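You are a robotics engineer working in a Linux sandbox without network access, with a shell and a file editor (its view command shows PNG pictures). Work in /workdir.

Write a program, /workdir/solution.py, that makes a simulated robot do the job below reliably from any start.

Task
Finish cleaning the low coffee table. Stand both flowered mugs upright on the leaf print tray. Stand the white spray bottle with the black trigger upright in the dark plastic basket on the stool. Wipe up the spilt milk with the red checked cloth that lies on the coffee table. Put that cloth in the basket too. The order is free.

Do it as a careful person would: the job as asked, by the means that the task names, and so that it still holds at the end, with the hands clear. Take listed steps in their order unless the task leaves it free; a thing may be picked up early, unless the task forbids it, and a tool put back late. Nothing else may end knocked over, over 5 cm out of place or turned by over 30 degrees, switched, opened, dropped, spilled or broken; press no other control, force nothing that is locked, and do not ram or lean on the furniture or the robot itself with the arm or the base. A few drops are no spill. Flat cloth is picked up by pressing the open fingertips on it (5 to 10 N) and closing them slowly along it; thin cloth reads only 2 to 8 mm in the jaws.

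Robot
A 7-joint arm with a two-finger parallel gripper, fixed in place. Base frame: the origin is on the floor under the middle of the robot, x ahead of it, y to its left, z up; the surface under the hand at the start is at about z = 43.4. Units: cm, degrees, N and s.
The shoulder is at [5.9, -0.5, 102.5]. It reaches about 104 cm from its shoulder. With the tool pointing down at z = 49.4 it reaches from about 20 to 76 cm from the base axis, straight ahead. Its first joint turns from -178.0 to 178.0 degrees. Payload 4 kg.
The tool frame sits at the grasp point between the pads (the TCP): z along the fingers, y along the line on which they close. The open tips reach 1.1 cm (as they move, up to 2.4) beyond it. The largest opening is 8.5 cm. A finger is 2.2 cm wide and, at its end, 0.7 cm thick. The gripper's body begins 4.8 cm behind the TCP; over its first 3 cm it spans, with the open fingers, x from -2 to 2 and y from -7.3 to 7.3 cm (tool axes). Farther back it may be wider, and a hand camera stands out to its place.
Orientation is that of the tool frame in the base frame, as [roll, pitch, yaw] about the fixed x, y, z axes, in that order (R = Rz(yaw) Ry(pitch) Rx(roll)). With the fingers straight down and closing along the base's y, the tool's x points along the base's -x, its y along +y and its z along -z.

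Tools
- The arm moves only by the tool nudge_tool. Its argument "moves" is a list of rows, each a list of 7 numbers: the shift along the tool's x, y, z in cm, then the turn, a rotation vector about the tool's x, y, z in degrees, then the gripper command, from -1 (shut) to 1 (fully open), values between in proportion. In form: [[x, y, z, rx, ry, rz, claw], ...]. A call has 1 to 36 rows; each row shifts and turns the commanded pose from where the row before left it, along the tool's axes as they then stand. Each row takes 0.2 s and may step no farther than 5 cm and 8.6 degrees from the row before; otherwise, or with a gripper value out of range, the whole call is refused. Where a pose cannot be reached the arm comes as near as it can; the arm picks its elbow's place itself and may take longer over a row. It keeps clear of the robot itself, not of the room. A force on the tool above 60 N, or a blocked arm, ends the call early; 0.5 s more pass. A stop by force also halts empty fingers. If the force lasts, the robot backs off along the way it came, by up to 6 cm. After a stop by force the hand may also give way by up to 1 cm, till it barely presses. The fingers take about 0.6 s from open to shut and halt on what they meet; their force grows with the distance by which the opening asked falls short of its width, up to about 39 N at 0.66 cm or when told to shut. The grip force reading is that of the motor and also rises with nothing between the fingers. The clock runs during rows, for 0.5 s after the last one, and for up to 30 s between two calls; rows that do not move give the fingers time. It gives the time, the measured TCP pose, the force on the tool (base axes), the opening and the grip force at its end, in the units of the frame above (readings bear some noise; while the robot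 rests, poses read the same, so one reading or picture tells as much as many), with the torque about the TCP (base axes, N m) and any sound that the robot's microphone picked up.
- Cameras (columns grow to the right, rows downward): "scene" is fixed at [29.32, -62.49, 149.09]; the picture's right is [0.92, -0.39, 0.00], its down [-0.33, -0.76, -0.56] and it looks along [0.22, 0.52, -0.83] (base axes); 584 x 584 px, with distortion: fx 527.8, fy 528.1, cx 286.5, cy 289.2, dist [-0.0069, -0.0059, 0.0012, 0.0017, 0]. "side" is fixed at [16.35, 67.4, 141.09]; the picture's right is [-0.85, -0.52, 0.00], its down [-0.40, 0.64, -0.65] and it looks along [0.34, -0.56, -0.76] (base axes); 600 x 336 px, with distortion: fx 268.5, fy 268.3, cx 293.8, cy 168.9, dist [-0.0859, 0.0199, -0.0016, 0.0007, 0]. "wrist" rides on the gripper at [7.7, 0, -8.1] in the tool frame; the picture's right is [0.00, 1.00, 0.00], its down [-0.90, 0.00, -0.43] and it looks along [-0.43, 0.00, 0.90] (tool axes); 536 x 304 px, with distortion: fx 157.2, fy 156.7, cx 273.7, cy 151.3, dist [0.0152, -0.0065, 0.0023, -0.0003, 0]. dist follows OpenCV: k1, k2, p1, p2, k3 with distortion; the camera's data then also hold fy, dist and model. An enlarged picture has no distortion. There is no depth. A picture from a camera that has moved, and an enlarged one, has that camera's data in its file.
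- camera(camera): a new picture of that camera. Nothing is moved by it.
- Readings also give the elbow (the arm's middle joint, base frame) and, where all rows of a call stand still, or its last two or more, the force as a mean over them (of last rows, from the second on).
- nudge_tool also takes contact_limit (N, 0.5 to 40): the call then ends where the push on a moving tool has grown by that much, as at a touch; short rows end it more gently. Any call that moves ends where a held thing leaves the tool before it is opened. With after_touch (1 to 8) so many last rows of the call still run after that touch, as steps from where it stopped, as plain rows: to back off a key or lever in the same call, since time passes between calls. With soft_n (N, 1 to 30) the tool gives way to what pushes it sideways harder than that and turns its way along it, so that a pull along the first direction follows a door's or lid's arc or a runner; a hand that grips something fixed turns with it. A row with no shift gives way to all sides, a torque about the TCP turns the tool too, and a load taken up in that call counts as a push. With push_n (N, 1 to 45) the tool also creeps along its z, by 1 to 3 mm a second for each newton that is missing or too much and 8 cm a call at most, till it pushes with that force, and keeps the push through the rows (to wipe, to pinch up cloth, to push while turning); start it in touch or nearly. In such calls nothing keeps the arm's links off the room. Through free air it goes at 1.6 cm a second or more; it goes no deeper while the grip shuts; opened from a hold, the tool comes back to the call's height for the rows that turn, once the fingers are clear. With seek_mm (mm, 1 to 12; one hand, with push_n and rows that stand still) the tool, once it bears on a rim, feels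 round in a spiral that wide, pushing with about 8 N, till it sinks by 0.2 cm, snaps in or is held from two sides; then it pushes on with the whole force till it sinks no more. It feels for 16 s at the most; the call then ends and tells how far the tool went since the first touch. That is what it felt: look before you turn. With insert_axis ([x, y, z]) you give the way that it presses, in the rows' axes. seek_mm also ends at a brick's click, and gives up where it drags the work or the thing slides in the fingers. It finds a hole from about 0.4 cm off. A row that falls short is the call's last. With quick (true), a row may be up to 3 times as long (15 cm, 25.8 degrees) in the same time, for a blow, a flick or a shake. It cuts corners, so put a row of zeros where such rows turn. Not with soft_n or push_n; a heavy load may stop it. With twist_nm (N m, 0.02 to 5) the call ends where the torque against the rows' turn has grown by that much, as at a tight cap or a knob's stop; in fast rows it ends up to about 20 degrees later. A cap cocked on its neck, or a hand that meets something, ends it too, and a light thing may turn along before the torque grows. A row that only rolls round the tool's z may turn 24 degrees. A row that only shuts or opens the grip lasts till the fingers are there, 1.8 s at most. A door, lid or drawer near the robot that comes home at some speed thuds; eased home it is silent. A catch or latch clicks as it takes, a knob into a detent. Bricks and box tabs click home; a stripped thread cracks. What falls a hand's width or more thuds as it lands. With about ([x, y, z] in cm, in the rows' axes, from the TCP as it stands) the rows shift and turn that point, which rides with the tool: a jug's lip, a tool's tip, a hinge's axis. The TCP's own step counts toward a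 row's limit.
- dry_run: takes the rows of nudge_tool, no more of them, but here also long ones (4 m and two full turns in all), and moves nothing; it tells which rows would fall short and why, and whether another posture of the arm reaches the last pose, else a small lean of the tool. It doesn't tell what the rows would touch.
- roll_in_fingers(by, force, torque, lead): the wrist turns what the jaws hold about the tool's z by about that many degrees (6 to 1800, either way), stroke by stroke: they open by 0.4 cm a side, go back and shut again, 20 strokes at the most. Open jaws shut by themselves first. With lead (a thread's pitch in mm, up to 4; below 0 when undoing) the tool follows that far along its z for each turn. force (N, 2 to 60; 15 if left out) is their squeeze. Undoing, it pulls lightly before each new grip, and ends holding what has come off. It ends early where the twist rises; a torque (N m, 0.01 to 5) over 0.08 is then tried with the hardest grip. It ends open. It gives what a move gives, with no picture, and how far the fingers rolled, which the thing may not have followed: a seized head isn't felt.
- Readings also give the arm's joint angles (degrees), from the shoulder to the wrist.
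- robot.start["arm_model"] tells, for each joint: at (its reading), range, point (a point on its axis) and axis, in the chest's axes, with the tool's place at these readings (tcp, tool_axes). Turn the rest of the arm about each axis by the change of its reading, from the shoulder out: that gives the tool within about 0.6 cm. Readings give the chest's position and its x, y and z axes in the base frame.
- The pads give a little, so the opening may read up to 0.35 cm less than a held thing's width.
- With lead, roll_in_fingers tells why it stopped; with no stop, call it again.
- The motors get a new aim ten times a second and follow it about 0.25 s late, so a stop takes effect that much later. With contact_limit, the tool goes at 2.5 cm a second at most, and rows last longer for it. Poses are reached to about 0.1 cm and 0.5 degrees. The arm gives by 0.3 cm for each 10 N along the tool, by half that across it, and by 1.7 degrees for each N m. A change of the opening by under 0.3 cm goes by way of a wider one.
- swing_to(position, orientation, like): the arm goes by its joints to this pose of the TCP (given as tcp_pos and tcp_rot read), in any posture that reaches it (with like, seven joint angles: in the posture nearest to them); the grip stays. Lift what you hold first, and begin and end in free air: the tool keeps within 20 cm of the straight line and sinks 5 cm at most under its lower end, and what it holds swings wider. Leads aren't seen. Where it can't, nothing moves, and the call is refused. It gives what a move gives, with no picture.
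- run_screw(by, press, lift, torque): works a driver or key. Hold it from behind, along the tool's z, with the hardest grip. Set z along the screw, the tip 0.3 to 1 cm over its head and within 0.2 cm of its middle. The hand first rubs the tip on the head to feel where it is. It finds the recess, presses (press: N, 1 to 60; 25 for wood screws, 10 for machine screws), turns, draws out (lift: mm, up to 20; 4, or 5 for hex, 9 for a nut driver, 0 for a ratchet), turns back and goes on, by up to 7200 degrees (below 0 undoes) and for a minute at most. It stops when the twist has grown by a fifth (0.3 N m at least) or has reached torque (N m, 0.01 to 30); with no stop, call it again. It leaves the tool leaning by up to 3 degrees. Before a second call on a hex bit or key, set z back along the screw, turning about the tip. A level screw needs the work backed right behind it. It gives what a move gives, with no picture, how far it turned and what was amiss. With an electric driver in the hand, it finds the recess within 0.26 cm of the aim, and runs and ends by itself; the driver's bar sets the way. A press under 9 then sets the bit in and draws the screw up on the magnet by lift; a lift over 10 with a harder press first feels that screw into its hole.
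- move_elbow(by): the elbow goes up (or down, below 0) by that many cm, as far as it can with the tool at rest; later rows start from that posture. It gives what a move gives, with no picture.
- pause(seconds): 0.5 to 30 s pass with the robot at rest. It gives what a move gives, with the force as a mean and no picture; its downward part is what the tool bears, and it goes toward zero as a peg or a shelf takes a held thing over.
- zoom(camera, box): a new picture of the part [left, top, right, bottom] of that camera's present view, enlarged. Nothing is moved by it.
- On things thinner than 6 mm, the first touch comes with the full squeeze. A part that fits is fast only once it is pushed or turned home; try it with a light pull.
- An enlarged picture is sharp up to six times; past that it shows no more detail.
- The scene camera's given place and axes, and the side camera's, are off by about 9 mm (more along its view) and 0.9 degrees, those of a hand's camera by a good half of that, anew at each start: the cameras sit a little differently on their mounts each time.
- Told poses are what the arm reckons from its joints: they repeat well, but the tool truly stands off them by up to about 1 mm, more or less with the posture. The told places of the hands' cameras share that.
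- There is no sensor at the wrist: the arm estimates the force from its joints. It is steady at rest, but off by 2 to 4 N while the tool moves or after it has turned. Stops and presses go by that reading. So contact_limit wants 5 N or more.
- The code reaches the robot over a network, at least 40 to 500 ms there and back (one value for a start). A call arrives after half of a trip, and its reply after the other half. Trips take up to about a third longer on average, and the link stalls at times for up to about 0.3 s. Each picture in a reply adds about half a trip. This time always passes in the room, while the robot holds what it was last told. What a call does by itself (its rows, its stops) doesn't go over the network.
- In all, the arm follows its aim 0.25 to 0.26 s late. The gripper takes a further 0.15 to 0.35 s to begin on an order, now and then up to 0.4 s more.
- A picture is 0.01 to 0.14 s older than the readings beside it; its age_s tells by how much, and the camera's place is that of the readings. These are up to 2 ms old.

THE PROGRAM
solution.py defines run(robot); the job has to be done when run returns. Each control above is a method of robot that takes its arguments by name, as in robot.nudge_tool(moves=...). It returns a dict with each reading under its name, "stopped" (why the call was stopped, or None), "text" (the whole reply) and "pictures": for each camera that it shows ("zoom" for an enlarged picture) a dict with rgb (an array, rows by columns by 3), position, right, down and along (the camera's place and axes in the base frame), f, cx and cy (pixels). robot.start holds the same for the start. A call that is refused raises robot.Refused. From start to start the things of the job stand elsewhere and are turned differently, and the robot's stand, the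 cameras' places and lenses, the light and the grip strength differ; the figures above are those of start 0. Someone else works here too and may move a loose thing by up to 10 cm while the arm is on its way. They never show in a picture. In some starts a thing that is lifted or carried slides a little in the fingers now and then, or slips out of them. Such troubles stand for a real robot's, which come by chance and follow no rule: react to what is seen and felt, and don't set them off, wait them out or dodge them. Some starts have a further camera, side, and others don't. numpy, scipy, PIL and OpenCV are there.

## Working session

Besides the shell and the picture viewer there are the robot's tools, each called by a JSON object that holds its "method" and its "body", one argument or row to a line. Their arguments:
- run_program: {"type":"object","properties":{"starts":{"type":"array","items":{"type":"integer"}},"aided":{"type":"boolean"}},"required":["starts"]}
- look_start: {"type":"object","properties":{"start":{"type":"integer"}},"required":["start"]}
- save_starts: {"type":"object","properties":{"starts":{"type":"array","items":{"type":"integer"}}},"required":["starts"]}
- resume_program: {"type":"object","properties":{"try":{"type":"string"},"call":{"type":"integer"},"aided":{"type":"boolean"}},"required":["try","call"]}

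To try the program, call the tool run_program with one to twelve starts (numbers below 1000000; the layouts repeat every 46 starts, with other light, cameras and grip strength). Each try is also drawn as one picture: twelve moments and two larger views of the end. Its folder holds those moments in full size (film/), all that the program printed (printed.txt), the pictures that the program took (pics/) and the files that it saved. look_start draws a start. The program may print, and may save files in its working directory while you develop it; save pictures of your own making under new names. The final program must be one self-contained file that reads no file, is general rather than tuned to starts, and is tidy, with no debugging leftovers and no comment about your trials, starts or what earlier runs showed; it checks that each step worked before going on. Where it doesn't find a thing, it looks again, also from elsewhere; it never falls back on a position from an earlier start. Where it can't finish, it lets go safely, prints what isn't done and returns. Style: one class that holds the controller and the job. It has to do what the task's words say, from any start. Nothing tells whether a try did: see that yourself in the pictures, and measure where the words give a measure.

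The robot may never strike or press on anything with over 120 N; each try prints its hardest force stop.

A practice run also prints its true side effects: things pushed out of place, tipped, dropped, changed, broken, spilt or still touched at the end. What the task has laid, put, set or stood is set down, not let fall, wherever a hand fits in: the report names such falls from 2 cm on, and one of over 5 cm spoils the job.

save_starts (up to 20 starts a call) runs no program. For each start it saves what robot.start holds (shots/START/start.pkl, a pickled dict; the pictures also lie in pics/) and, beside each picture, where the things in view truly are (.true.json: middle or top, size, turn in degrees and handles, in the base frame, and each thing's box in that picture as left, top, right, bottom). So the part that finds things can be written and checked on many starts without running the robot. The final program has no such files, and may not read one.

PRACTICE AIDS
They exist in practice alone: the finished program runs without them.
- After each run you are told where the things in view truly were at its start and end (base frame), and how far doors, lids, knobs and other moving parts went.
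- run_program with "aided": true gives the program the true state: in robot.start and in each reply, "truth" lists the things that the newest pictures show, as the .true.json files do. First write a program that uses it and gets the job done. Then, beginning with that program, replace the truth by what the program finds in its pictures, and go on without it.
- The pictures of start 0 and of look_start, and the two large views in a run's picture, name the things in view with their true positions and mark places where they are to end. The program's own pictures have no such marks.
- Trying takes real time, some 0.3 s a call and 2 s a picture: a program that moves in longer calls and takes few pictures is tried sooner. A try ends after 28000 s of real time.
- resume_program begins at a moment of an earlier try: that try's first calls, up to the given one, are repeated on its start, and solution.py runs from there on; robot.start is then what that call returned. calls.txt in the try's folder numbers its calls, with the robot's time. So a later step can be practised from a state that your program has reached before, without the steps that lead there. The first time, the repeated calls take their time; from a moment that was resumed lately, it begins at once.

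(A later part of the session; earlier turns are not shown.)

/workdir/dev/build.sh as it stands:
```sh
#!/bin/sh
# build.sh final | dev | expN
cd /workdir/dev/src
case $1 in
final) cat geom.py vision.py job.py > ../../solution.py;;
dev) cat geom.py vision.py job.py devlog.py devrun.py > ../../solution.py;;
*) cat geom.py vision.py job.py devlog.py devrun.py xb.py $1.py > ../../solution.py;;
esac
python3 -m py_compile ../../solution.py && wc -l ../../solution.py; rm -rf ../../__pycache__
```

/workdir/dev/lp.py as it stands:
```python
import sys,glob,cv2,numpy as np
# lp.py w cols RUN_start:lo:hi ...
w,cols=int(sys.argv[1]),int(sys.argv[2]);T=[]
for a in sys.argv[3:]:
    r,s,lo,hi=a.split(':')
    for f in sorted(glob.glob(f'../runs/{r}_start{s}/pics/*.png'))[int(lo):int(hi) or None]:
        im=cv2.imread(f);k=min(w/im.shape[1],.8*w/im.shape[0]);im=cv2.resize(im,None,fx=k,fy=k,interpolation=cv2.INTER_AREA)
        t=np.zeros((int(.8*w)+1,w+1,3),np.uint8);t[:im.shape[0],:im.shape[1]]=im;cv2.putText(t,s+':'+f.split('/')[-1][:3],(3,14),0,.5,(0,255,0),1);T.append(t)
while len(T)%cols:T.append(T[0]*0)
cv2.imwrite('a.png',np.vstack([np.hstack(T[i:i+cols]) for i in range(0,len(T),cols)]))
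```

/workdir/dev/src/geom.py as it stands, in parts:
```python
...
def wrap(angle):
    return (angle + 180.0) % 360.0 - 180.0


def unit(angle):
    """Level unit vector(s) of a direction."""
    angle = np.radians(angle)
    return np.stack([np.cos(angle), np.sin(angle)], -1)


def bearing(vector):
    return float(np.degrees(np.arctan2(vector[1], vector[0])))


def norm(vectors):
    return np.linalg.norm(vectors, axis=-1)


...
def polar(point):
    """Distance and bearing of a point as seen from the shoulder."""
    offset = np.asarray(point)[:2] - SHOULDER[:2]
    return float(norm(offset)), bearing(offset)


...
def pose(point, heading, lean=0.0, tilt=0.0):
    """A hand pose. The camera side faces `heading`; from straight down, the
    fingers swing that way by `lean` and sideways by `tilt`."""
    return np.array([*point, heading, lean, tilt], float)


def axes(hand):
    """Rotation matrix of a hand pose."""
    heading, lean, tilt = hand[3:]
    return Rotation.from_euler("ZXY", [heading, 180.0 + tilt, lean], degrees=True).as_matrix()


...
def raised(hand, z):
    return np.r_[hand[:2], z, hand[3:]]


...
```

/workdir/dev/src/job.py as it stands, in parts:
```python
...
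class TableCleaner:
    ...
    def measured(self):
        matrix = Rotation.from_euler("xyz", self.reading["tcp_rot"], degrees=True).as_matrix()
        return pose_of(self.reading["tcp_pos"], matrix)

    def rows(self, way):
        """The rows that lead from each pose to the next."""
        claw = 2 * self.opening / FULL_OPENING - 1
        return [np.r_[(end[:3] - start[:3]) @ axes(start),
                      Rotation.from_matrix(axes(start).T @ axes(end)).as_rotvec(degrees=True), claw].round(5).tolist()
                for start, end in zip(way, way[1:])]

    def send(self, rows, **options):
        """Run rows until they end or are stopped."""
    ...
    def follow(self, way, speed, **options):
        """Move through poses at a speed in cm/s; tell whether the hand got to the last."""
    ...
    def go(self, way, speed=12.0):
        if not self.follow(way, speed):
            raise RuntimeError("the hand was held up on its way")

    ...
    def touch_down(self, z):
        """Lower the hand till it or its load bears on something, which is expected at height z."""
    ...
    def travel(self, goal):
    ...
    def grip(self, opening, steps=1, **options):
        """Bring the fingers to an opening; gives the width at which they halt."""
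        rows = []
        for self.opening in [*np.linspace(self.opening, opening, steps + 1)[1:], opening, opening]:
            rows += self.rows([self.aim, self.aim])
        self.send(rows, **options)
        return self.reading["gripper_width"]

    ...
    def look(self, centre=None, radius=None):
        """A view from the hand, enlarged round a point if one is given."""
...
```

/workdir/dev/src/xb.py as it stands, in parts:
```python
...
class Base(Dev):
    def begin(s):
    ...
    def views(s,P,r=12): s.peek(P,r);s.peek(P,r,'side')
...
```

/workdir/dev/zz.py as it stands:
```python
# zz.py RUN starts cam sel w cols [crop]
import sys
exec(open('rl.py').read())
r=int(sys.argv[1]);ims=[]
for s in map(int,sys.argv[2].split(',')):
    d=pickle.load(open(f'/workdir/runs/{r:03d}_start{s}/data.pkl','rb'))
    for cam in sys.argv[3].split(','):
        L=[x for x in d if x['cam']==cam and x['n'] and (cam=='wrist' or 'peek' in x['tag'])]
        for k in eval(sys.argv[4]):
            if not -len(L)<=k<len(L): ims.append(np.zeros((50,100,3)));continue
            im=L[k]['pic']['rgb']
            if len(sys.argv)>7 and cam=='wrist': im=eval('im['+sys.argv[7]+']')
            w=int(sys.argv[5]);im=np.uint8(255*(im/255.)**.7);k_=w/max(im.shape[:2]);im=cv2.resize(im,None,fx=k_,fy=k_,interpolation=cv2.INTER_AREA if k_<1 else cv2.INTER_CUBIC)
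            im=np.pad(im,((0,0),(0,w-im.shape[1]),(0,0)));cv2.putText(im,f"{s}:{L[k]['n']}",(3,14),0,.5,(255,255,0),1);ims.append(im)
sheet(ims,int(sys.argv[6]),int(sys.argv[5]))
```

View /workdir/dev/a.png

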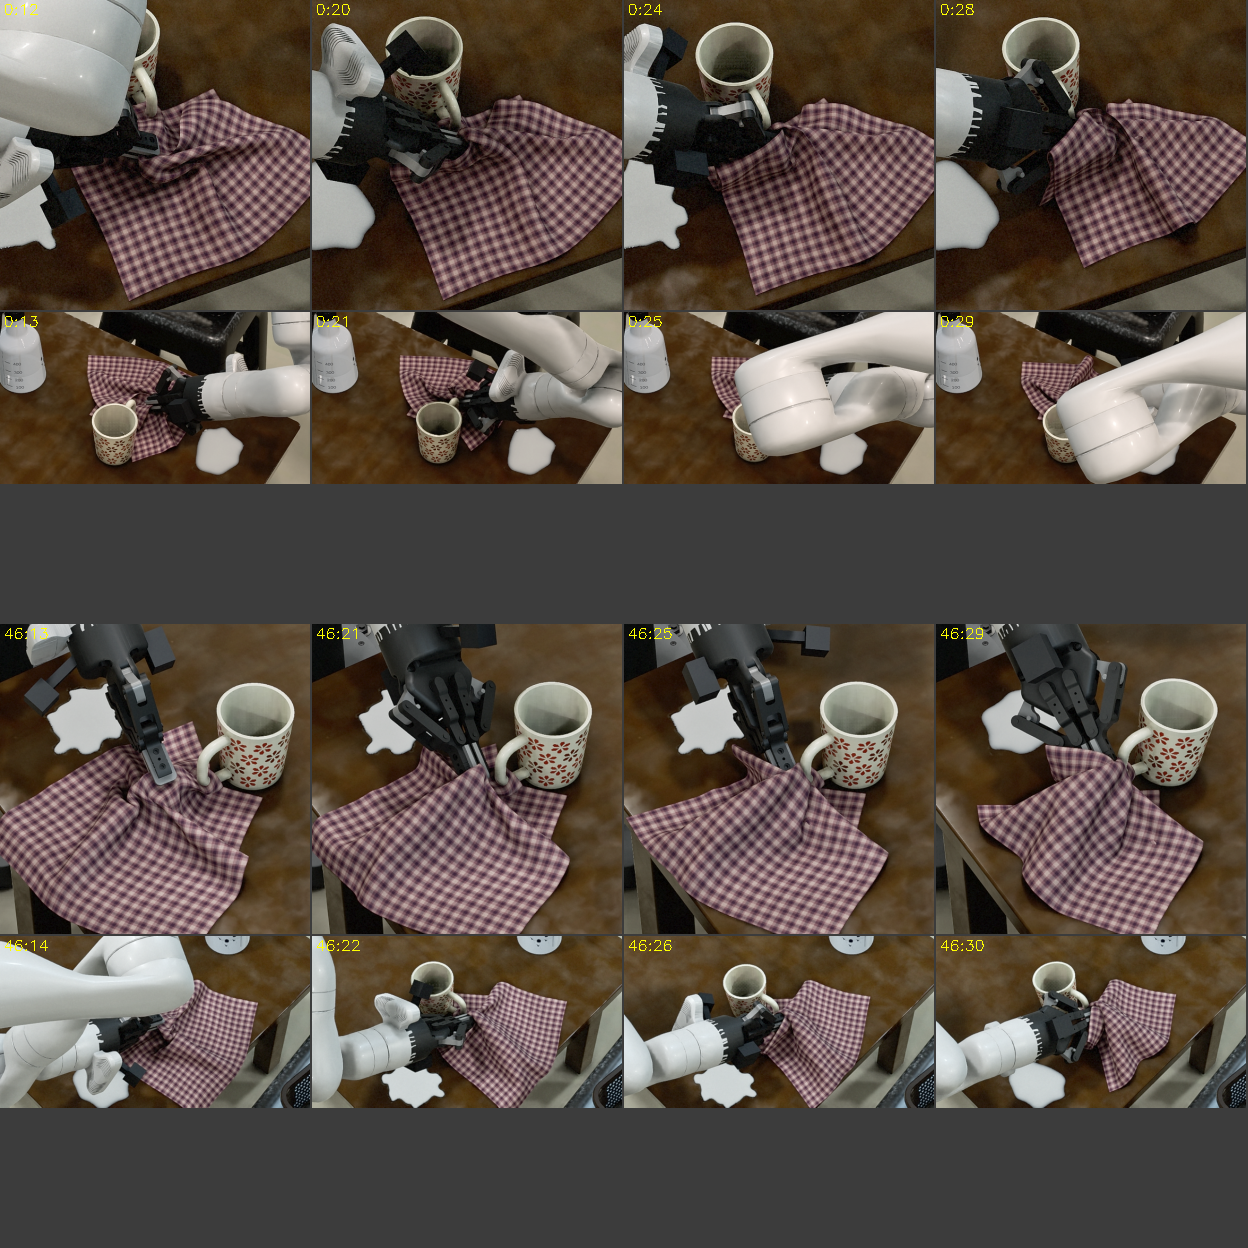

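```bash
cd /workdir/dev
cat > src/exp21.py <<'E'
O=[]
class Exp(Base):
    def st(s,tag):
        for cam in ('scene','side','wrist'):
            if cam not in s.cams: continue
            J=[t for t in s.robot.camera(camera=cam)['truth'] if t['name']=='flowered mug' and norm(np.array(t['centre'][:2])-s.mugs[1].xy)>4]
            if J: break
        t=J[0];c=np.array(t['centre'])
        O.append('%s mv%.1f t%d%s'%(tag,norm(c-s.prev),t.get('tilt',0),' STOP' if s.reading['stopped'] else ''));s.prev=c
        return c[:2]-1.95*unit(t['yaw']),t['yaw']
    def drag(s,P,D):
        s.opening=3;h=pose([*P,45.7],polar(P)[1])
        s.travel(raised(h,58));s.go([raised(h,49.4)],10);s.touch_down(45.7);s.grip(0,6,push_n=8);s.aim=s.measured()
        s.follow([raised(h,46.5),np.r_[P+D,46.5,h[3:]]],5);s.grip(2,2);s.follow([raised(s.aim,60)],10)
    def work(s):
        s.begin();m=s.m;lay=s.no%46;s.prev=np.r_[m.xy+1.95*unit(m.yaw),47.7]
        F=lambda a,b:a*s.u+b*s.v
        snag=s.c0+F(*{0:(-2,-11.3),23:(13.3,-10)}[lay]);d=F(*{0:(.35,.94),23:(-.6,.8)}[lay])
        X0,w,end,N,pre=[(6,2.4,22,25,0),(7,2.4,28,25,0),(6,2.4,22,25,1),(7.5,2.4,30,35,1)][s.var]
        O.append('yaw %d d %d pol %.0f %d'%(m.yaw,bearing(d),*polar(m.xy)))
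        if pre: s.drag(snag+11*d,4*d)
        c,y=s.st('pre');Q=c+X0*unit(y);s.opening=w
        sg=1 if abs(wrap(y-polar(Q)[1]))<179 else -1
        def at(l,up=0):
            h=pose([0,0,0],y,l);M=axes(h);h[:3]=np.r_[Q,43.55+up+1.1*abs(unit(l)[1])]-2.3*M[:,2];return h
        h=at(-38);s.travel(raised(at(0),64));O.append('j %s'%np.round(s.reading['joint angles']))
        s.go([raised(h,58),at(-38,3)],10);s.views(np.r_[Q,47],12)
        s.follow([at(-38,0)],2.5);s.grip(w,4,push_n=12);s.aim=s.measured();s.st('pin');s.views(np.r_[Q,47],12)
        L=[-38,-10,5,(5+end)/2,end]
        for a,b in zip(L,L[1:]):
            s.send(s.rows([at(l) for l in np.linspace(a,b,int((b-a)/1.5)+2)]),push_n=N);s.aim=s.measured()
            s.st('l%d/%d M%.2f F%.0f q%.1f'%(b,s.aim[4],np.array(s.reading['moment'])@axes(s.aim)[:,1],norm(np.array(s.reading['force'])),((s.aim[:3]+2.3*axes(s.aim)[:,2])[:2]-Q)@unit(y)));s.views(np.r_[Q,47],12)
            if s.reading['stopped']: O.append(s.reading['stopped']);break
        s.send(s.rows([at(l) for l in np.linspace(b,-25,20)]),push_n=8);s.aim=s.measured();s.st('back')
        s.follow([raised(s.aim,60)],8);s.views(np.r_[Q,47],12)
        s.drag(snag+(12+4*pre)*d,5*d);s.st('drag');s.views(np.r_[Q,47],15)
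        print(s.no,X0,'|'.join(O))
E
sh build.sh exp21
```

```text
1576 ../../solution.py
```

{"method": "run_program", "body": {
  "starts": [0,46,92,138,23,115],
  "aided": true
}}

```text
start 0: the program ran to its end; ended at 89 s after 45 calls; force stops 0; side effects: cloth was laid on the spill, not wiped over it; picture: runs/043_start0/film.png
truly, at the start (base frame, cm): flowered mug middle [43.1, 44.7, 47.7], turned -122.0 degrees; leaf print tray top [67.6, 40.9, 43.7], turned 75.0 degrees; flowered mug middle [59.5, 10.6, 47.7], turned -82.0 degrees; spray bottle middle [77.0, -1.7, 52.0], turned -90.0 degrees; plastic basket top [61.4, -43.3, 45.3], turned 81.0 degrees; checked cloth middle [57.4, -4.4, 43.7], its own corners [[44.9, 9.5, 43.5], [43.6, -16.2, 43.5], [69.6, -17.7, 43.5], [69.0, 8.3, 43.5]], 98% lying open; plastic basket middle [61.4, -43.3, 50.7], turned 81.0 degrees; black spray nozzle middle [77.0, 4.2, 64.0], turned to 90.0 degrees (shut 0.0, open 90.0); spray head middle [77.0, -0.9, 54.6], turned -90.0 degrees; black spray trigger middle [77.0, 3.1, 60.6], turned to -0.0 degrees (shut 0.0, open 22.0)
truly, at the end (base frame, cm): flowered mug middle [43.1, 44.7, 47.7], turned -122.0 degrees; leaf print tray top [67.6, 40.9, 43.7], turned 75.0 degrees; flowered mug middle [58.1, 9.6, 47.7], turned -86.0 degrees; spray bottle middle [77.0, -1.7, 52.0], turned -90.0 degrees; plastic basket top [61.4, -43.3, 45.3], turned 81.0 degrees; checked cloth middle [56.1, -5.3, 43.7], its own corners [[44.0, 7.9, 43.5], [42.9, -17.3, 43.5], [69.0, -17.3, 43.5], [66.0, 8.4, 43.5]], 93% lying open; plastic basket middle [61.4, -43.3, 50.7], turned 81.0 degrees; spray head middle [77.0, -0.9, 54.6], turned -90.0 degrees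; black spray trigger middle [77.0, 3.1, 60.6], turned to -0.0 degrees (shut 0.0, open 22.0); black spray nozzle middle [77.0, 4.2, 64.0], turned to 90.0 degrees (shut 0.0, open 90.0); plastic stool middle [62.2, -41.1, 22.5], turned -88.0 degrees
truly, parts that move: black spray nozzle turns from 0 (shut) to 90 (open) degrees: 90 at the start, 90 to 90 on the way, 90 at the end; black spray trigger turns from 0 (shut) to 22 (open) degrees: -0 at the start, -0 to -0 on the way, -0 at the end
0 6 yaw -82 d -113 pol 55 13|pre mv0.0 t0|j [ 17.  64.  18.  85. -28.  36. -67.]|pin mv0.1 t1|l-10/-10 M0.03 F25 q-0.5 mv0.1 t5|l5/4 M-0.53 F30 q-0.4 mv0.8 t2|l13/11 M-1.10 F29 q-0.4 mv1.0 t0|l22/20 M-1.47 F35 q-0.1 mv0.8 t0|back mv0.7 t0|drag mv4.2 t0

start 46: the program ran to its end; ended at 80 s after 46 calls; force stops 0; side effects: cloth was laid on the spill, not wiped over it; picture: runs/043_start46/film.png
truly, at the start (base frame, cm): flowered mug middle [43.1, 44.7, 47.7], turned -122.0 degrees; leaf print tray top [67.6, 40.9, 43.7], turned 75.0 degrees; flowered mug middle [59.5, 10.6, 47.7], turned -82.0 degrees; spray bottle middle [77.0, -1.7, 52.0], turned -90.0 degrees; plastic basket top [61.4, -43.3, 45.3], turned 81.0 degrees; checked cloth middle [57.4, -4.4, 43.7], its own corners [[44.9, 9.5, 43.5], [43.6, -16.2, 43.5], [69.6, -17.7, 43.5], [69.0, 8.3, 43.5]], 98% lying open; plastic basket middle [61.4, -43.3, 50.7], turned 81.0 degrees; black spray nozzle middle [77.0, 4.2, 64.0], turned to 90.0 degrees (shut 0.0, open 90.0); spray head middle [77.0, -0.9, 54.6], turned -90.0 degrees; black spray trigger middle [77.0, 3.1, 60.6], turned to -0.0 degrees (shut 0.0, open 22.0)
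truly, at the end (base frame, cm): flowered mug middle [43.1, 44.7, 47.7], turned -122.0 degrees; leaf print tray top [67.6, 40.9, 43.7], turned 75.0 degrees; flowered mug middle [58.5, 10.1, 47.7], turned -85.0 degrees; spray bottle middle [77.0, -1.7, 52.0], turned -90.0 degrees; plastic basket top [61.4, -43.3, 45.3], turned 81.0 degrees; checked cloth middle [56.2, -4.9, 43.7], its own corners [[45.2, 9.2, 43.5], [42.6, -16.6, 43.5], [68.5, -17.6, 43.6], [67.0, 8.3, 43.5]], 94% lying open; plastic basket middle [61.4, -43.3, 50.7], turned 81.0 degrees; spray head middle [77.0, -0.9, 54.6], turned -90.0 degrees; black spray trigger middle [77.0, 3.1, 60.6], turned to -0.0 degrees (shut 0.0, open 22.0); black spray nozzle middle [77.0, 4.2, 64.0], turned to 90.0 degrees (shut 0.0, open 90.0); plastic stool middle [62.2, -41.1, 22.5], turned -88.0 degrees
truly, parts that move: black spray nozzle turns from 0 (shut) to 90 (open) degrees: 90 at the start, 90 to 90 on the way, 90 at the end; black spray trigger turns from 0 (shut) to 22 (open) degrees: -0 at the start, -0 to -0 on the way, -0 at the end
46 7 yaw -82 d -113 pol 55 13|pre mv0.0 t0|j [ 15.  64.  16.  85. -26.  35. -68.]|pin mv0.3 t3|l-10/-9 M0.41 F26 q-0.9 mv1.0 t7|l5/4 M-0.40 F27 q-0.8 mv0.2 t6|l16/14 M-1.33 F32 q-0.3 mv0.5 t0|l28/24 M-2.14 F41 q-0.3 mv1.5 t0|back mv1.1 t0|drag mv4.0 t0

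start 92: the program ran to its end; ended at 96 s after 52 calls; force stops 0; side effects: cloth was laid on the spill, not wiped over it; picture: runs/043_start92/film.png
truly, at the start (base frame, cm): flowered mug middle [43.1, 44.7, 47.7], turned -122.0 degrees; leaf print tray top [67.6, 40.9, 43.7], turned 75.0 degrees; flowered mug middle [59.5, 10.5, 47.7], turned -82.0 degrees; spray bottle middle [77.0, -1.7, 52.0], turned -90.0 degrees; plastic basket top [61.4, -43.3, 45.3], turned 81.0 degrees; checked cloth middle [57.4, -4.5, 43.7], its own corners [[44.9, 9.5, 43.5], [43.6, -16.2, 43.5], [69.6, -17.7, 43.5], [69.0, 8.2, 43.5]], 98% lying open; plastic basket middle [61.4, -43.3, 50.7], turned 81.0 degrees
truly, at the end (base frame, cm): flowered mug middle [43.1, 44.7, 47.7], turned -122.0 degrees; leaf print tray top [67.6, 40.9, 43.7], turned 75.0 degrees; flowered mug middle [56.3, 6.4, 47.7], turned -88.0 degrees; spray bottle middle [77.0, -1.7, 52.0], turned -90.0 degrees; plastic basket top [61.4, -43.3, 45.3], turned 81.0 degrees; checked cloth middle [54.3, -8.8, 43.7], its own corners [[42.0, 4.3, 43.5], [41.6, -21.4, 42.9], [67.6, -20.6, 43.6], [64.3, 5.1, 43.5]], 94% lying open; plastic basket middle [61.4, -43.3, 50.7], turned 81.0 degrees; spray head middle [77.0, -0.9, 54.6], turned -90.0 degrees; black spray trigger middle [77.0, 3.1, 60.6], turned to -0.0 degrees (shut 0.0, open 22.0); black spray nozzle middle [77.0, 4.2, 64.0], turned to 90.0 degrees (shut 0.0, open 90.0); plastic stool middle [62.2, -41.1, 22.5], turned -88.0 degrees
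truly, parts that move: black spray trigger turns from 0 (shut) to 22 (open) degrees: -0 at the start, -0 to -0 on the way, -0 at the end; black spray nozzle turns from 0 (shut) to 90 (open) degrees: 90 at the start, 90 to 90 on the way, 90 at the end
92 6 yaw -82 d -113 pol 55 13|pre mv3.8 t0|j [ 17.  64.  23.  90. -38.  34. -56.]|pin mv1.1 t17|l-10/-9 M-0.28 F24 q-0.6 mv0.6 t11|l5/3 M-1.23 F30 q-0.3 mv0.9 t0|l13/11 M-1.61 F33 q-0.2 mv1.0 t0|l22/19 M-1.91 F37 q-0.3 mv1.2 t0|back mv0.6 t1|drag mv4.0 t0

start 138: the program ran to its end; ended at 95 s after 52 calls; force stops 0; side effects: cloth was laid on the spill, not wiped over it; picture: runs/043_start138/film.png
truly, at the start (base frame, cm): flowered mug middle [43.1, 44.7, 47.7], turned -122.0 degrees; leaf print tray top [67.6, 40.9, 43.7], turned 75.0 degrees; flowered mug middle [59.5, 10.5, 47.7], turned -82.0 degrees; spray bottle middle [77.0, -1.7, 52.0], turned -90.0 degrees; checked cloth middle [57.4, -4.5, 43.7], its own corners [[44.9, 9.5, 43.5], [43.6, -16.2, 43.5], [69.6, -17.7, 43.5], [69.0, 8.2, 43.5]], 98% lying open; plastic basket middle [61.4, -43.3, 50.7], turned 81.0 degrees; black spray nozzle middle [77.0, 4.2, 64.0], turned to 90.0 degrees (shut 0.0, open 90.0); black spray trigger middle [77.0, 3.1, 60.6], turned to -0.0 degrees (shut 0.0, open 22.0); spray head middle [77.0, -0.9, 54.6], turned -90.0 degrees
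truly, at the end (base frame, cm): flowered mug middle [43.1, 44.7, 47.7], turned -122.0 degrees; leaf print tray top [67.6, 40.9, 43.7], turned 75.0 degrees; flowered mug middle [56.5, 5.3, 47.7], turned -86.0 degrees; spray bottle middle [77.0, -1.7, 52.0], turned -90.0 degrees; plastic basket top [61.4, -43.3, 45.3], turned 81.0 degrees; checked cloth middle [54.4, -9.5, 43.6], its own corners [[42.2, 3.9, 43.5], [41.4, -21.5, 41.9], [67.4, -21.6, 43.2], [64.4, 4.1, 43.5]], 93% lying open; plastic basket middle [61.4, -43.3, 50.7], turned 81.0 degrees; spray head middle [77.0, -0.9, 54.6], turned -90.0 degrees; black spray trigger middle [77.0, 3.1, 60.6], turned to -0.0 degrees (shut 0.0, open 22.0); black spray nozzle middle [77.0, 4.2, 64.0], turned to 90.0 degrees (shut 0.0, open 90.0); plastic stool middle [62.2, -41.1, 22.5], turned -88.0 degrees
truly, parts that move: black spray nozzle turns from 0 (shut) to 90 (open) degrees: 90 at the start, 90 to 90 on the way, 90 at the end; black spray trigger turns from 0 (shut) to 22 (open) degrees: -0 at the start, -0 to -0 on the way, -0 at the end
138 7.5 yaw -82 d -113 pol 55 13|pre mv3.8 t0|j [ 14.  63.  20.  90. -34.  34. -57.]|pin mv0.0 t0|l-10/-9 M0.15 F36 q-0.8 mv0.4 t5|l5/4 M-0.42 F37 q-0.8 mv0.4 t9|l17/14 M-2.55 F49 q-0.7 mv0.7 t1|l30/21 M-0.10 F1 q-0.7 mv1.5 t1 STOP|stopped in row 8: the held thing left the tool; the commanded pose is now the measured one|back mv0.2 t2|drag mv4.2 t1

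start 23: the program ran to its end; ended at 62 s after 37 calls; force stops 0; side effects: cloth was laid on the spill, not wiped over it; picture: runs/043_start23/film.png
truly, at the start (base frame, cm): flowered mug middle [51.1, 46.0, 47.7], turned -130.0 degrees; leaf print tray top [71.1, 46.7, 43.7], turned -89.0 degrees; flowered mug middle [48.5, 25.0, 47.7], turned -72.0 degrees; spray bottle middle [76.3, 5.0, 52.0], turned -90.0 degrees; plastic basket top [66.8, -25.7, 45.3], turned 155.0 degrees; checked cloth middle [62.2, 10.5, 44.5], its own corners [[48.6, 23.2, 46.2], [48.7, 0.3, 43.5], [74.3, -2.4, 43.5], [74.0, 21.8, 43.5]], 87% lying open; plastic basket middle [66.8, -25.7, 50.7], turned 155.0 degrees; black spray nozzle middle [76.3, 10.9, 64.0], turned to 90.0 degrees (shut 0.0, open 90.0); spray head middle [76.3, 5.8, 54.6], turned -90.0 degrees; black spray trigger middle [76.3, 9.8, 60.6], turned to -0.0 degrees (shut 0.0, open 22.0)
truly, at the end (base frame, cm): flowered mug middle [51.1, 46.0, 47.7], turned -130.0 degrees; leaf print tray top [71.1, 46.7, 43.7], turned -89.0 degrees; flowered mug middle [50.0, 20.5, 47.5], turned -64.0 degrees; spray bottle middle [76.3, 5.0, 52.0], turned -90.0 degrees; plastic basket top [66.8, -25.7, 45.3], turned 155.0 degrees; checked cloth middle [63.8, 9.0, 43.9], its own corners [[51.1, 19.9, 46.0], [51.4, -1.4, 43.5], [74.9, -2.2, 43.6], [74.9, 21.7, 43.5]], 83% lying open; plastic basket middle [66.8, -25.7, 50.7], turned 155.0 degrees; black spray trigger middle [76.3, 9.8, 60.6], turned to -0.0 degrees (shut 0.0, open 22.0); spray head middle [76.3, 5.8, 54.6], turned -90.0 degrees; black spray nozzle middle [76.3, 10.9, 64.0], turned to 90.0 degrees (shut 0.0, open 90.0); leaf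 print tray middle [71.1, 46.7, 44.2], turned -89.0 degrees
truly, parts that move: black spray nozzle turns from 0 (shut) to 90 (open) degrees: 90 at the start, 90 to 90 on the way, 90 at the end; black spray trigger turns from 0 (shut) to 22 (open) degrees: -0 at the start, -0 to -0 on the way, -0 at the end
23 6 yaw -72 d -57 pol 50 32|pre mv0.0 t0|j [ 35.  60.  14.  98. -29.  26. -73.]|pin mv2.2 t31|l-10/-10 M0.04 F25 q-0.5 mv2.2 t26|l5/-7 M0.18 F3 q-0.5 mv0.4 t25 STOP|stopped in row 3: the held thing left the tool; the commanded pose is now the measured one|back mv2.1 t37|drag mv4.1 t30

start 115: the program ran to its end; ended at 41 s after 13 calls; force stops 0; side effects: mug tipped; mug is still touched; cloth was laid on the spill, not wiped over it; picture: runs/043_start115/film.png
truly, at the start (base frame, cm): flowered mug middle [51.1, 46.0, 47.7], turned -130.0 degrees; leaf print tray top [71.1, 46.7, 43.7], turned -89.0 degrees; flowered mug middle [48.5, 25.0, 47.7], turned -72.0 degrees; spray bottle middle [76.3, 5.0, 52.0], turned -90.0 degrees; plastic basket top [66.8, -25.7, 45.3], turned 155.0 degrees; checked cloth middle [62.2, 10.5, 44.5], its own corners [[48.6, 23.2, 46.2], [48.7, 0.3, 43.5], [74.3, -2.4, 43.5], [74.0, 21.7, 43.5]], 87% lying open; plastic basket middle [66.8, -25.7, 50.7], turned 155.0 degrees; spray head middle [76.3, 5.8, 54.6], turned -90.0 degrees; black spray nozzle middle [76.3, 10.9, 64.0], turned to 90.0 degrees (shut 0.0, open 90.0); black spray trigger middle [76.3, 9.8, 60.6], turned to -0.0 degrees (shut 0.0, open 22.0)
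truly, at the end (base frame, cm): flowered mug middle [51.1, 46.0, 47.7], turned -130.0 degrees; leaf print tray top [71.1, 46.7, 43.7], turned -89.0 degrees; flowered mug middle [50.6, 19.7, 47.8], turned -64.0 degrees; spray bottle middle [76.1, 5.0, 52.0], turned -91.0 degrees; plastic basket top [66.8, -25.7, 45.3], turned 155.0 degrees; checked cloth middle [63.4, 9.2, 43.9], its own corners [[49.9, 18.6, 45.8], [50.3, -1.6, 43.5], [74.5, -2.2, 43.5], [75.0, 21.9, 43.5]], 86% lying open; plastic basket middle [66.8, -25.7, 50.7], turned 155.0 degrees; black spray trigger middle [76.2, 9.8, 60.6], turned to -0.0 degrees (shut 0.0, open 22.0); black spray nozzle middle [76.2, 11.0, 64.0], turned to 90.0 degrees (shut 0.0, open 90.0); spray head middle [76.2, 5.8, 54.6], turned -91.0 degrees; leaf print tray middle [71.1, 46.7, 44.2], turned -89.0 degrees
truly, parts that move: black spray nozzle turns from 0 (shut) to 90 (open) degrees: 90 at the start, 90 to 90 on the way, 90 at the end; black spray trigger turns from 0 (shut) to 22 (open) degrees: -0 at the start, -0 to -0 on the way, -0 at the end
EXC RuntimeError('the hand was held up on its way') ['yaw -72 d -57 pol 50 32', 'pre mv5.1 t29', 'j [ 28.  60.  13.  98. -28.  26. -57.]']
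```

```bash
cd /workdir/dev; python3 zz.py 043 46,92,138,23 scene "0,1,3,5,6" 260 5 2>&1 | tail -3
```

```text
(no output)
```

View /workdir/dev/a.png

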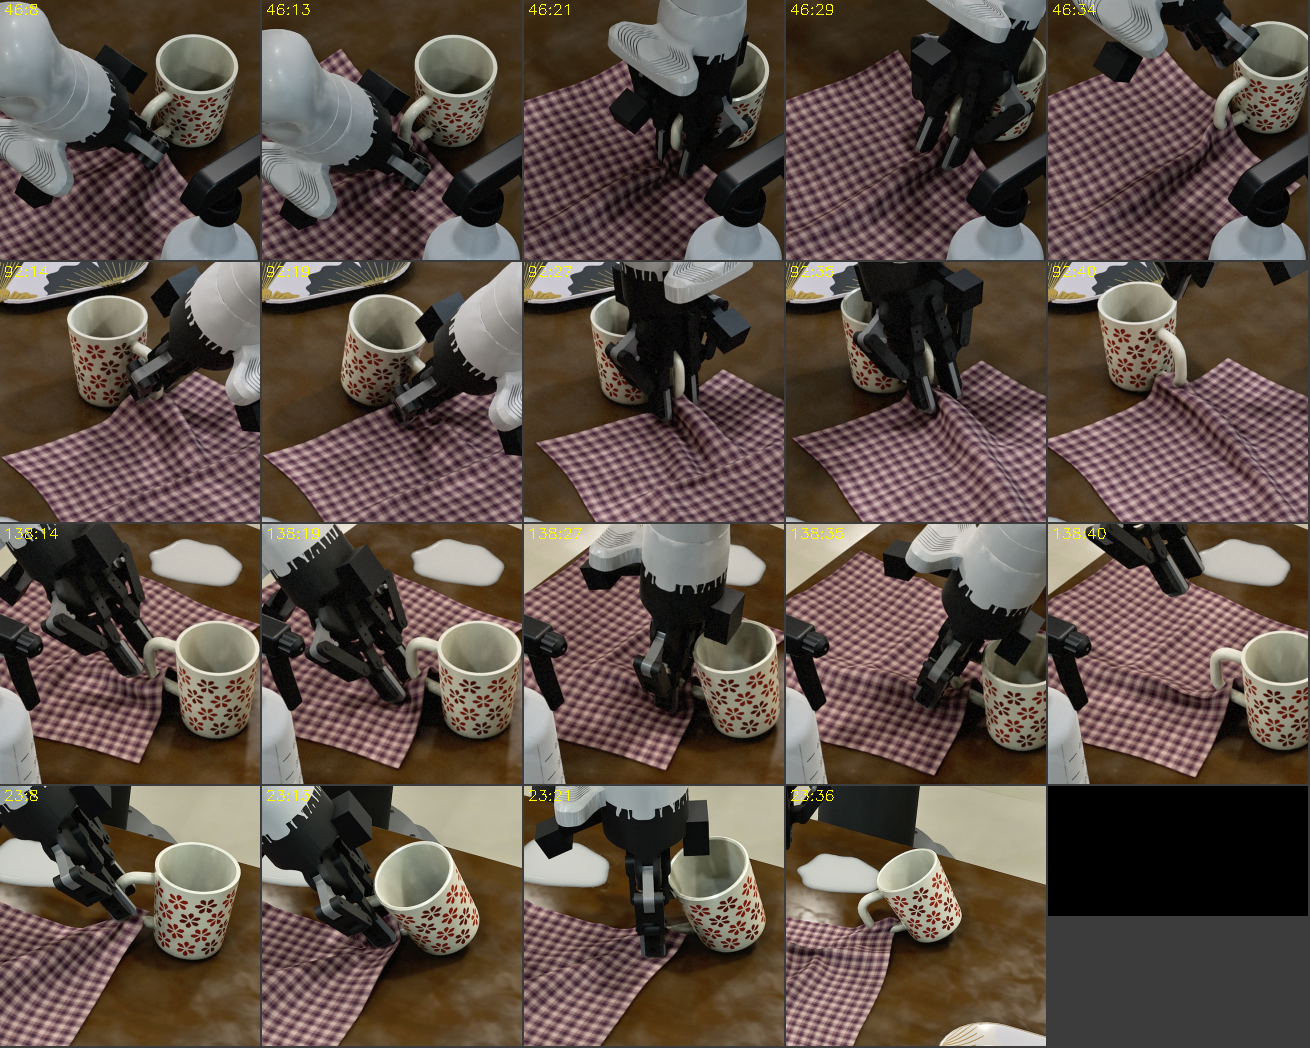

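```bash
cd /workdir/dev
python3 - <<'E'
s=open('src/exp21.py').read()
s=s[:s.index("        X0,w,end")]+'''        X0,w,l0,side=[(9.3,5,-15,1),(9.0,7,-25,1),(10,6,-8,1),(9.3,3.5,-15,1)][s.var]
        c,y=s.st('pre');Q=c+X0*unit(y);s.opening=w
        if lay==0: Q=Q+0.8*unit(y-90)
        def at(l,up=0):
            h=pose([0,0,0],y,l);M=axes(h);h[:3]=np.r_[Q,43.55+up+1.1*abs(unit(l)[1])]-2.3*M[:,2];return h
        h=at(l0);s.travel(raised(at(0),64))
        s.go([raised(h,58),at(l0,3)],10)
        s.follow([at(l0,-0.2)],2.5);s.grip(w,2,push_n=8);s.grip(0,14,push_n=8);s.aim=s.measured();s.st('pin w%.2f'%s.reading['gripper_width']);s.views(np.r_[Q,47],12)
        L=[l0,5,15,25,32,39]
        def rep(b):
            s.st('l%d/%d M%.2f F%.0f,%.0f w%.2f'%(b,s.measured()[4],np.array(s.reading['moment'])@axes(s.aim)[:,1],np.array(s.reading['force'][:2])@unit(y),s.reading['force'][2],s.reading['gripper_width']));s.views(np.r_[Q,47],12)
            if s.reading['stopped']: O.append(s.reading['stopped'][:50])
        for a,b in zip(L,L[1:]):
            s.send(s.rows([s.aim]+[at(l,0.3) for l in np.linspace(a,b,int((b-a)/1.5)+2)]));s.aim=at(b,0.3) if not s.reading['stopped'] else s.measured();rep(b)
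            if s.reading['force'][2]>32: break
        for k in range(3):
            s.send([[0,0,0,0,1.5,0,-1]]*5,about=[-4,0,-9.5]);s.aim=s.measured();rep(0)
        b=s.aim[4]
        s.grip(2,3);s.follow([raised(s.aim,60)],8);s.st('back');s.views(np.r_[Q,47],12)
        s.drag(snag+12*d,5*d);s.st('drag');s.views(np.r_[Q,47],15)
        print(s.no,X0,'|'.join(O))
'''
open('src/exp22.py','w').write(s)
E
sh build.sh exp22
```

```text
1578 ../../solution.py
```

{"method": "run_program", "body": {
  "starts": [0,46,92,138,23],
  "aided": true
}}

```text
start 0: the program ran to its end; ended at 110 s after 60 calls; force stops 0; side effects: cloth was laid on the spill, not wiped over it; picture: runs/044_start0/film.png
truly, at the start (base frame, cm): flowered mug middle [43.1, 44.7, 47.7], turned -122.0 degrees; leaf print tray top [67.6, 40.9, 43.7], turned 75.0 degrees; flowered mug middle [59.5, 10.6, 47.7], turned -82.0 degrees; spray bottle middle [77.0, -1.7, 52.0], turned -90.0 degrees; plastic basket top [61.4, -43.3, 45.3], turned 81.0 degrees; checked cloth middle [57.4, -4.4, 43.7], its own corners [[44.9, 9.5, 43.5], [43.6, -16.2, 43.5], [69.6, -17.7, 43.5], [69.0, 8.3, 43.5]], 98% lying open; plastic basket middle [61.4, -43.3, 50.7], turned 81.0 degrees; black spray nozzle middle [77.0, 4.2, 64.0], turned to 90.0 degrees (shut 0.0, open 90.0); spray head middle [77.0, -0.9, 54.6], turned -90.0 degrees; black spray trigger middle [77.0, 3.1, 60.6], turned to -0.0 degrees (shut 0.0, open 22.0)
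truly, at the end (base frame, cm): flowered mug middle [43.1, 44.7, 47.7], turned -122.0 degrees; leaf print tray top [67.6, 40.9, 43.7], turned 75.0 degrees; flowered mug middle [58.9, 12.3, 47.7], turned -88.0 degrees; spray bottle middle [77.0, -1.7, 52.0], turned -90.0 degrees; plastic basket top [61.4, -43.3, 45.3], turned 81.0 degrees; checked cloth middle [57.0, -2.8, 44.1], its own corners [[44.2, 8.3, 43.5], [47.7, -17.4, 43.5], [71.0, -7.3, 43.6], [67.0, 6.6, 43.5]], 77% lying open; plastic basket middle [61.4, -43.3, 50.7], turned 81.0 degrees; spray head middle [77.0, -0.9, 54.6], turned -90.0 degrees; black spray trigger middle [77.0, 3.1, 60.6], turned to -0.0 degrees (shut 0.0, open 22.0); black spray nozzle middle [77.0, 4.2, 64.0], turned to 90.0 degrees (shut 0.0, open 90.0); plastic stool middle [62.2, -41.1, 22.5], turned -88.0 degrees
truly, parts that move: black spray nozzle turns from 0 (shut) to 90 (open) degrees: 90 at the start, 90 to 90 on the way, 90 at the end; black spray trigger turns from 0 (shut) to 22 (open) degrees: -0 at the start, -0 to -0 on the way, -0 at the end
0 9.3 pre mv0.0 t0|pin w0.19 mv0.4 t0|l5/5 M0.20 F-1,8 w0.19 mv0.1 t0|l15/14 M-0.57 F4,10 w0.19 mv0.7 t0|l25/23 M-1.22 F6,17 w0.24 mv0.6 t0|l32/29 M-1.86 F10,24 w0.24 mv0.4 t0|l39/36 M-2.45 F10,30 w0.29 mv0.4 t0|l0/44 M-1.97 F4,17 w0.35 mv0.2 t1|l0/53 M-0.83 F1,8 w0.19 mv0.2 t0|l0/60 M-0.97 F-2,6 w0.19 mv0.4 t4|back mv0.5 t0|drag mv0.1 t0

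start 46: the program ran to its end; ended at 99 s after 61 calls; force stops 0; side effects: cloth was laid on the spill, not wiped over it; picture: runs/044_start46/film.png
truly, at the start (base frame, cm): flowered mug middle [43.1, 44.7, 47.7], turned -122.0 degrees; leaf print tray top [67.6, 40.9, 43.7], turned 75.0 degrees; flowered mug middle [59.5, 10.6, 47.7], turned -82.0 degrees; spray bottle middle [77.0, -1.7, 52.0], turned -90.0 degrees; plastic basket top [61.4, -43.3, 45.3], turned 81.0 degrees; checked cloth middle [57.4, -4.4, 43.7], its own corners [[44.9, 9.5, 43.5], [43.6, -16.2, 43.5], [69.6, -17.7, 43.5], [69.0, 8.3, 43.5]], 98% lying open; plastic basket middle [61.4, -43.3, 50.7], turned 81.0 degrees; black spray nozzle middle [77.0, 4.2, 64.0], turned to 90.0 degrees (shut 0.0, open 90.0); spray head middle [77.0, -0.9, 54.6], turned -90.0 degrees; black spray trigger middle [77.0, 3.1, 60.6], turned to -0.0 degrees (shut 0.0, open 22.0)
truly, at the end (base frame, cm): flowered mug middle [43.1, 44.7, 47.7], turned -122.0 degrees; leaf print tray top [67.6, 40.9, 43.7], turned 75.0 degrees; flowered mug middle [58.2, 10.9, 47.7], turned -81.0 degrees; spray bottle middle [77.0, -1.7, 52.0], turned -90.0 degrees; plastic basket top [61.4, -43.3, 45.3], turned 81.0 degrees; checked cloth middle [57.0, -2.6, 44.2], its own corners [[52.6, 11.0, 43.5], [47.9, -13.7, 43.5], [68.5, -5.5, 43.6], [64.4, 5.7, 43.5]], 52% lying open; plastic basket middle [61.4, -43.3, 50.7], turned 81.0 degrees; spray head middle [77.0, -0.9, 54.6], turned -90.0 degrees; black spray trigger middle [77.0, 3.1, 60.6], turned to -0.0 degrees (shut 0.0, open 22.0); black spray nozzle middle [77.0, 4.2, 64.0], turned to 90.0 degrees (shut 0.0, open 90.0); plastic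 stool middle [62.2, -41.1, 22.5], turned -88.0 degrees
truly, parts that move: black spray nozzle turns from 0 (shut) to 90 (open) degrees: 90 at the start, 90 to 90 on the way, 90 at the end; black spray trigger turns from 0 (shut) to 22 (open) degrees: -0 at the start, -0 to -0 on the way, -0 at the end
46 9.0 pre mv0.0 t0|pin w0.35 mv0.2 t0|l5/5 M0.18 F-1,8 w0.29 mv0.4 t0|l15/14 M-0.03 F1,7 w0.29 mv0.8 t1|l25/24 M-0.48 F3,9 w0.29 mv1.1 t5|l32/31 M0.15 F-0,6 w0.38 mv0.8 t9|l39/37 M-0.62 F2,11 w0.38 mv0.6 t12|l0/45 M-0.36 F-4,8 w0.29 mv0.1 t6|l0/53 M-0.31 F-2,4 w0.26 mv0.6 t0|l0/61 M-0.42 F-3,3 w0.26 mv0.3 t5|back mv2.4 t0|drag mv0.0 t0

start 92: the program ran to its end; ended at 91 s after 61 calls; force stops 0; side effects: cloth was laid on the spill, not wiped over it; picture: runs/044_start92/film.png
truly, at the start (base frame, cm): flowered mug middle [43.1, 44.7, 47.7], turned -122.0 degrees; leaf print tray top [67.6, 40.9, 43.7], turned 75.0 degrees; flowered mug middle [59.5, 10.5, 47.7], turned -82.0 degrees; spray bottle middle [77.0, -1.7, 52.0], turned -90.0 degrees; plastic basket top [61.4, -43.3, 45.3], turned 81.0 degrees; checked cloth middle [57.4, -4.5, 43.7], its own corners [[44.9, 9.5, 43.5], [43.6, -16.2, 43.5], [69.6, -17.7, 43.5], [69.0, 8.2, 43.5]], 98% lying open; plastic basket middle [61.4, -43.3, 50.7], turned 81.0 degrees
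truly, at the end (base frame, cm): flowered mug middle [43.1, 44.7, 47.7], turned -122.0 degrees; leaf print tray top [67.6, 40.9, 43.7], turned 75.0 degrees; flowered mug middle [58.4, 8.2, 47.7], turned -84.0 degrees; spray bottle middle [77.0, -1.7, 52.0], turned -90.0 degrees; plastic basket top [61.4, -43.3, 45.3], turned 81.0 degrees; checked cloth middle [58.7, -2.3, 44.9], its own corners [[51.0, 7.8, 43.5], [47.9, -11.2, 43.5], [70.5, -5.9, 43.6], [62.1, 2.4, 43.5]], 43% lying open; plastic basket middle [61.4, -43.3, 50.7], turned 81.0 degrees; spray head middle [77.0, -0.9, 54.6], turned -90.0 degrees; black spray trigger middle [77.0, 3.1, 60.6], turned to -0.0 degrees (shut 0.0, open 22.0); black spray nozzle middle [77.0, 4.2, 64.0], turned to 90.0 degrees (shut 0.0, open 90.0); plastic stool middle [62.2, -41.1, 22.5], turned -88.0 degrees
truly, parts that move: black spray nozzle turns from 0 (shut) to 90 (open) degrees: 90 at the start, 90 to 90 on the way, 90 at the end; black spray trigger turns from 0 (shut) to 22 (open) degrees: -0 at the start, -0 to -0 on the way, -0 at the end
92 10 pre mv0.0 t0|pin w0.21 mv0.1 t0|l5/4 M-0.06 F1,5 w0.21 mv0.1 t0|l15/14 M-0.12 F2,7 w0.21 mv0.6 t0|l25/23 M-0.82 F6,10 w0.21 mv0.6 t2|l32/29 M-1.30 F10,21 w0.21 mv0.1 t1|l39/35 M-1.85 F12,26 w0.23 mv0.5 t0|l0/43 M-1.56 F5,16 w0.31 mv0.2 t1|l0/50 M-1.16 F-2,11 w0.31 mv0.3 t4|l0/57 M-1.24 F-6,11 w0.31 mv0.4 t9|back mv4.0 t0|drag mv0.0 t0

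start 138: the program ran to its end; ended at 86 s after 60 calls; force stops 0; side effects: cloth was laid on the spill, not wiped over it; picture: runs/044_start138/film.png
truly, at the start (base frame, cm): flowered mug middle [43.1, 44.7, 47.7], turned -122.0 degrees; leaf print tray top [67.6, 40.9, 43.7], turned 75.0 degrees; flowered mug middle [59.5, 10.5, 47.7], turned -82.0 degrees; spray bottle middle [77.0, -1.7, 52.0], turned -90.0 degrees; checked cloth middle [57.4, -4.5, 43.7], its own corners [[44.9, 9.5, 43.5], [43.6, -16.2, 43.5], [69.6, -17.7, 43.5], [69.0, 8.2, 43.5]], 98% lying open; plastic basket middle [61.4, -43.3, 50.7], turned 81.0 degrees; black spray nozzle middle [77.0, 4.2, 64.0], turned to 90.0 degrees (shut 0.0, open 90.0); black spray trigger middle [77.0, 3.1, 60.6], turned to -0.0 degrees (shut 0.0, open 22.0); spray head middle [77.0, -0.9, 54.6], turned -90.0 degrees
truly, at the end (base frame, cm): flowered mug middle [43.1, 44.7, 47.7], turned -122.0 degrees; leaf print tray top [67.6, 40.9, 43.7], turned 75.0 degrees; flowered mug middle [58.1, 11.0, 47.7], turned -86.0 degrees; spray bottle middle [77.0, -1.7, 52.0], turned -90.0 degrees; plastic basket top [61.4, -43.3, 45.3], turned 81.0 degrees; checked cloth middle [56.7, -3.7, 44.0], its own corners [[43.7, 7.5, 43.5], [46.3, -17.4, 43.5], [71.0, -10.2, 43.6], [67.0, 6.7, 43.5]], 80% lying open; plastic basket middle [61.4, -43.3, 50.7], turned 81.0 degrees; spray head middle [77.0, -0.9, 54.6], turned -90.0 degrees; black spray trigger middle [77.0, 3.1, 60.6], turned to -0.0 degrees (shut 0.0, open 22.0); black spray nozzle middle [77.0, 4.2, 64.0], turned to 90.0 degrees (shut 0.0, open 90.0); plastic stool middle [62.2, -41.1, 22.5], turned -88.0 degrees
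truly, parts that move: black spray nozzle turns from 0 (shut) to 90 (open) degrees: 90 at the start, 90 to 90 on the way, 90 at the end; black spray trigger turns from 0 (shut) to 22 (open) degrees: -0 at the start, -0 to -0 on the way, -0 at the end
138 9.3 pre mv0.0 t0|pin w0.20 mv0.1 t2|l5/4 M-0.15 F0,8 w0.20 mv0.4 t2|l15/13 M-0.51 F2,12 w0.20 mv0.6 t0|l25/22 M-1.60 F9,19 w0.24 mv0.6 t0|l32/28 M-1.67 F8,24 w0.24 mv0.4 t0|l39/34 M-2.86 F8,33 w0.24 mv0.7 t0|l0/43 M-1.92 F3,20 w0.36 mv0.0 t0|l0/50 M-1.51 F-1,11 w0.40 mv0.2 t2|l0/57 M-2.11 F-10,14 w0.40 mv0.6 t7|back mv0.6 t0|drag mv1.8 t0

start 23: the program ran to its end; ended at 79 s after 60 calls; force stops 0; side effects: cloth was laid on the spill, not wiped over it; picture: runs/044_start23/film.png
truly, at the start (base frame, cm): flowered mug middle [51.1, 46.0, 47.7], turned -130.0 degrees; leaf print tray top [71.1, 46.7, 43.7], turned -89.0 degrees; flowered mug middle [48.5, 25.0, 47.7], turned -72.0 degrees; spray bottle middle [76.3, 5.0, 52.0], turned -90.0 degrees; plastic basket top [66.8, -25.7, 45.3], turned 155.0 degrees; checked cloth middle [62.2, 10.5, 44.5], its own corners [[48.6, 23.2, 46.2], [48.7, 0.3, 43.5], [74.3, -2.4, 43.5], [74.0, 21.8, 43.5]], 87% lying open; plastic basket middle [66.8, -25.7, 50.7], turned 155.0 degrees; black spray nozzle middle [76.3, 10.9, 64.0], turned to 90.0 degrees (shut 0.0, open 90.0); spray head middle [76.3, 5.8, 54.6], turned -90.0 degrees; black spray trigger middle [76.3, 9.8, 60.6], turned to -0.0 degrees (shut 0.0, open 22.0)
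truly, at the end (base frame, cm): flowered mug middle [51.1, 46.0, 47.7], turned -130.0 degrees; leaf print tray top [71.1, 46.7, 43.7], turned -89.0 degrees; flowered mug middle [47.8, 26.5, 47.7], turned -69.0 degrees; spray bottle middle [75.1, 5.6, 52.0], turned -91.0 degrees; plastic basket top [66.8, -25.7, 45.3], turned 155.0 degrees; checked cloth middle [61.2, 11.8, 44.6], its own corners [[48.0, 24.4, 46.4], [47.7, 4.6, 43.5], [72.6, -1.9, 43.7], [71.2, 22.2, 43.5]], 73% lying open; plastic basket middle [66.8, -25.7, 50.7], turned 155.0 degrees; spray head middle [75.1, 6.4, 54.6], turned -91.0 degrees; black spray trigger middle [75.2, 10.4, 60.6], turned to -0.0 degrees (shut 0.0, open 22.0); black spray nozzle middle [75.2, 11.6, 64.0], turned to 90.0 degrees (shut 0.0, open 90.0); leaf print tray middle [71.1, 46.7, 44.2], turned -89.0 degrees
truly, parts that move: black spray nozzle turns from 0 (shut) to 90 (open) degrees: 90 at the start, 90 to 90 on the way, 90 at the end; black spray trigger turns from 0 (shut) to 22 (open) degrees: -0 at the start, -0 to -0 on the way, -0 at the end
23 9.3 pre mv0.0 t0|pin w0.29 mv0.9 t11|l5/4 M0.15 F2,4 w0.29 mv0.9 t26|l15/14 M0.07 F2,5 w0.29 mv0.7 t30|l25/23 M-0.69 F4,14 w0.29 mv0.4 t30|l32/28 M-1.95 F9,28 w0.29 mv0.3 t27|l39/34 M-2.74 F10,40 w0.26 mv0.5 t22|l0/41 M-2.67 F-2,36 w0.26 mv0.5 t17|l0/49 M-1.99 F-6,25 w0.26 mv0.3 t10|l0/57 M-1.35 F-5,16 w0.26 mv0.7 t3|back mv0.3 t0|drag mv0.0 t0
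```

```bash
cd /workdir/dev; python3 zz.py 044 0,46,92,138,23 scene "3,5,7,9,10" 250 5 2>&1 | tail -3
```

```text
(no output)
```

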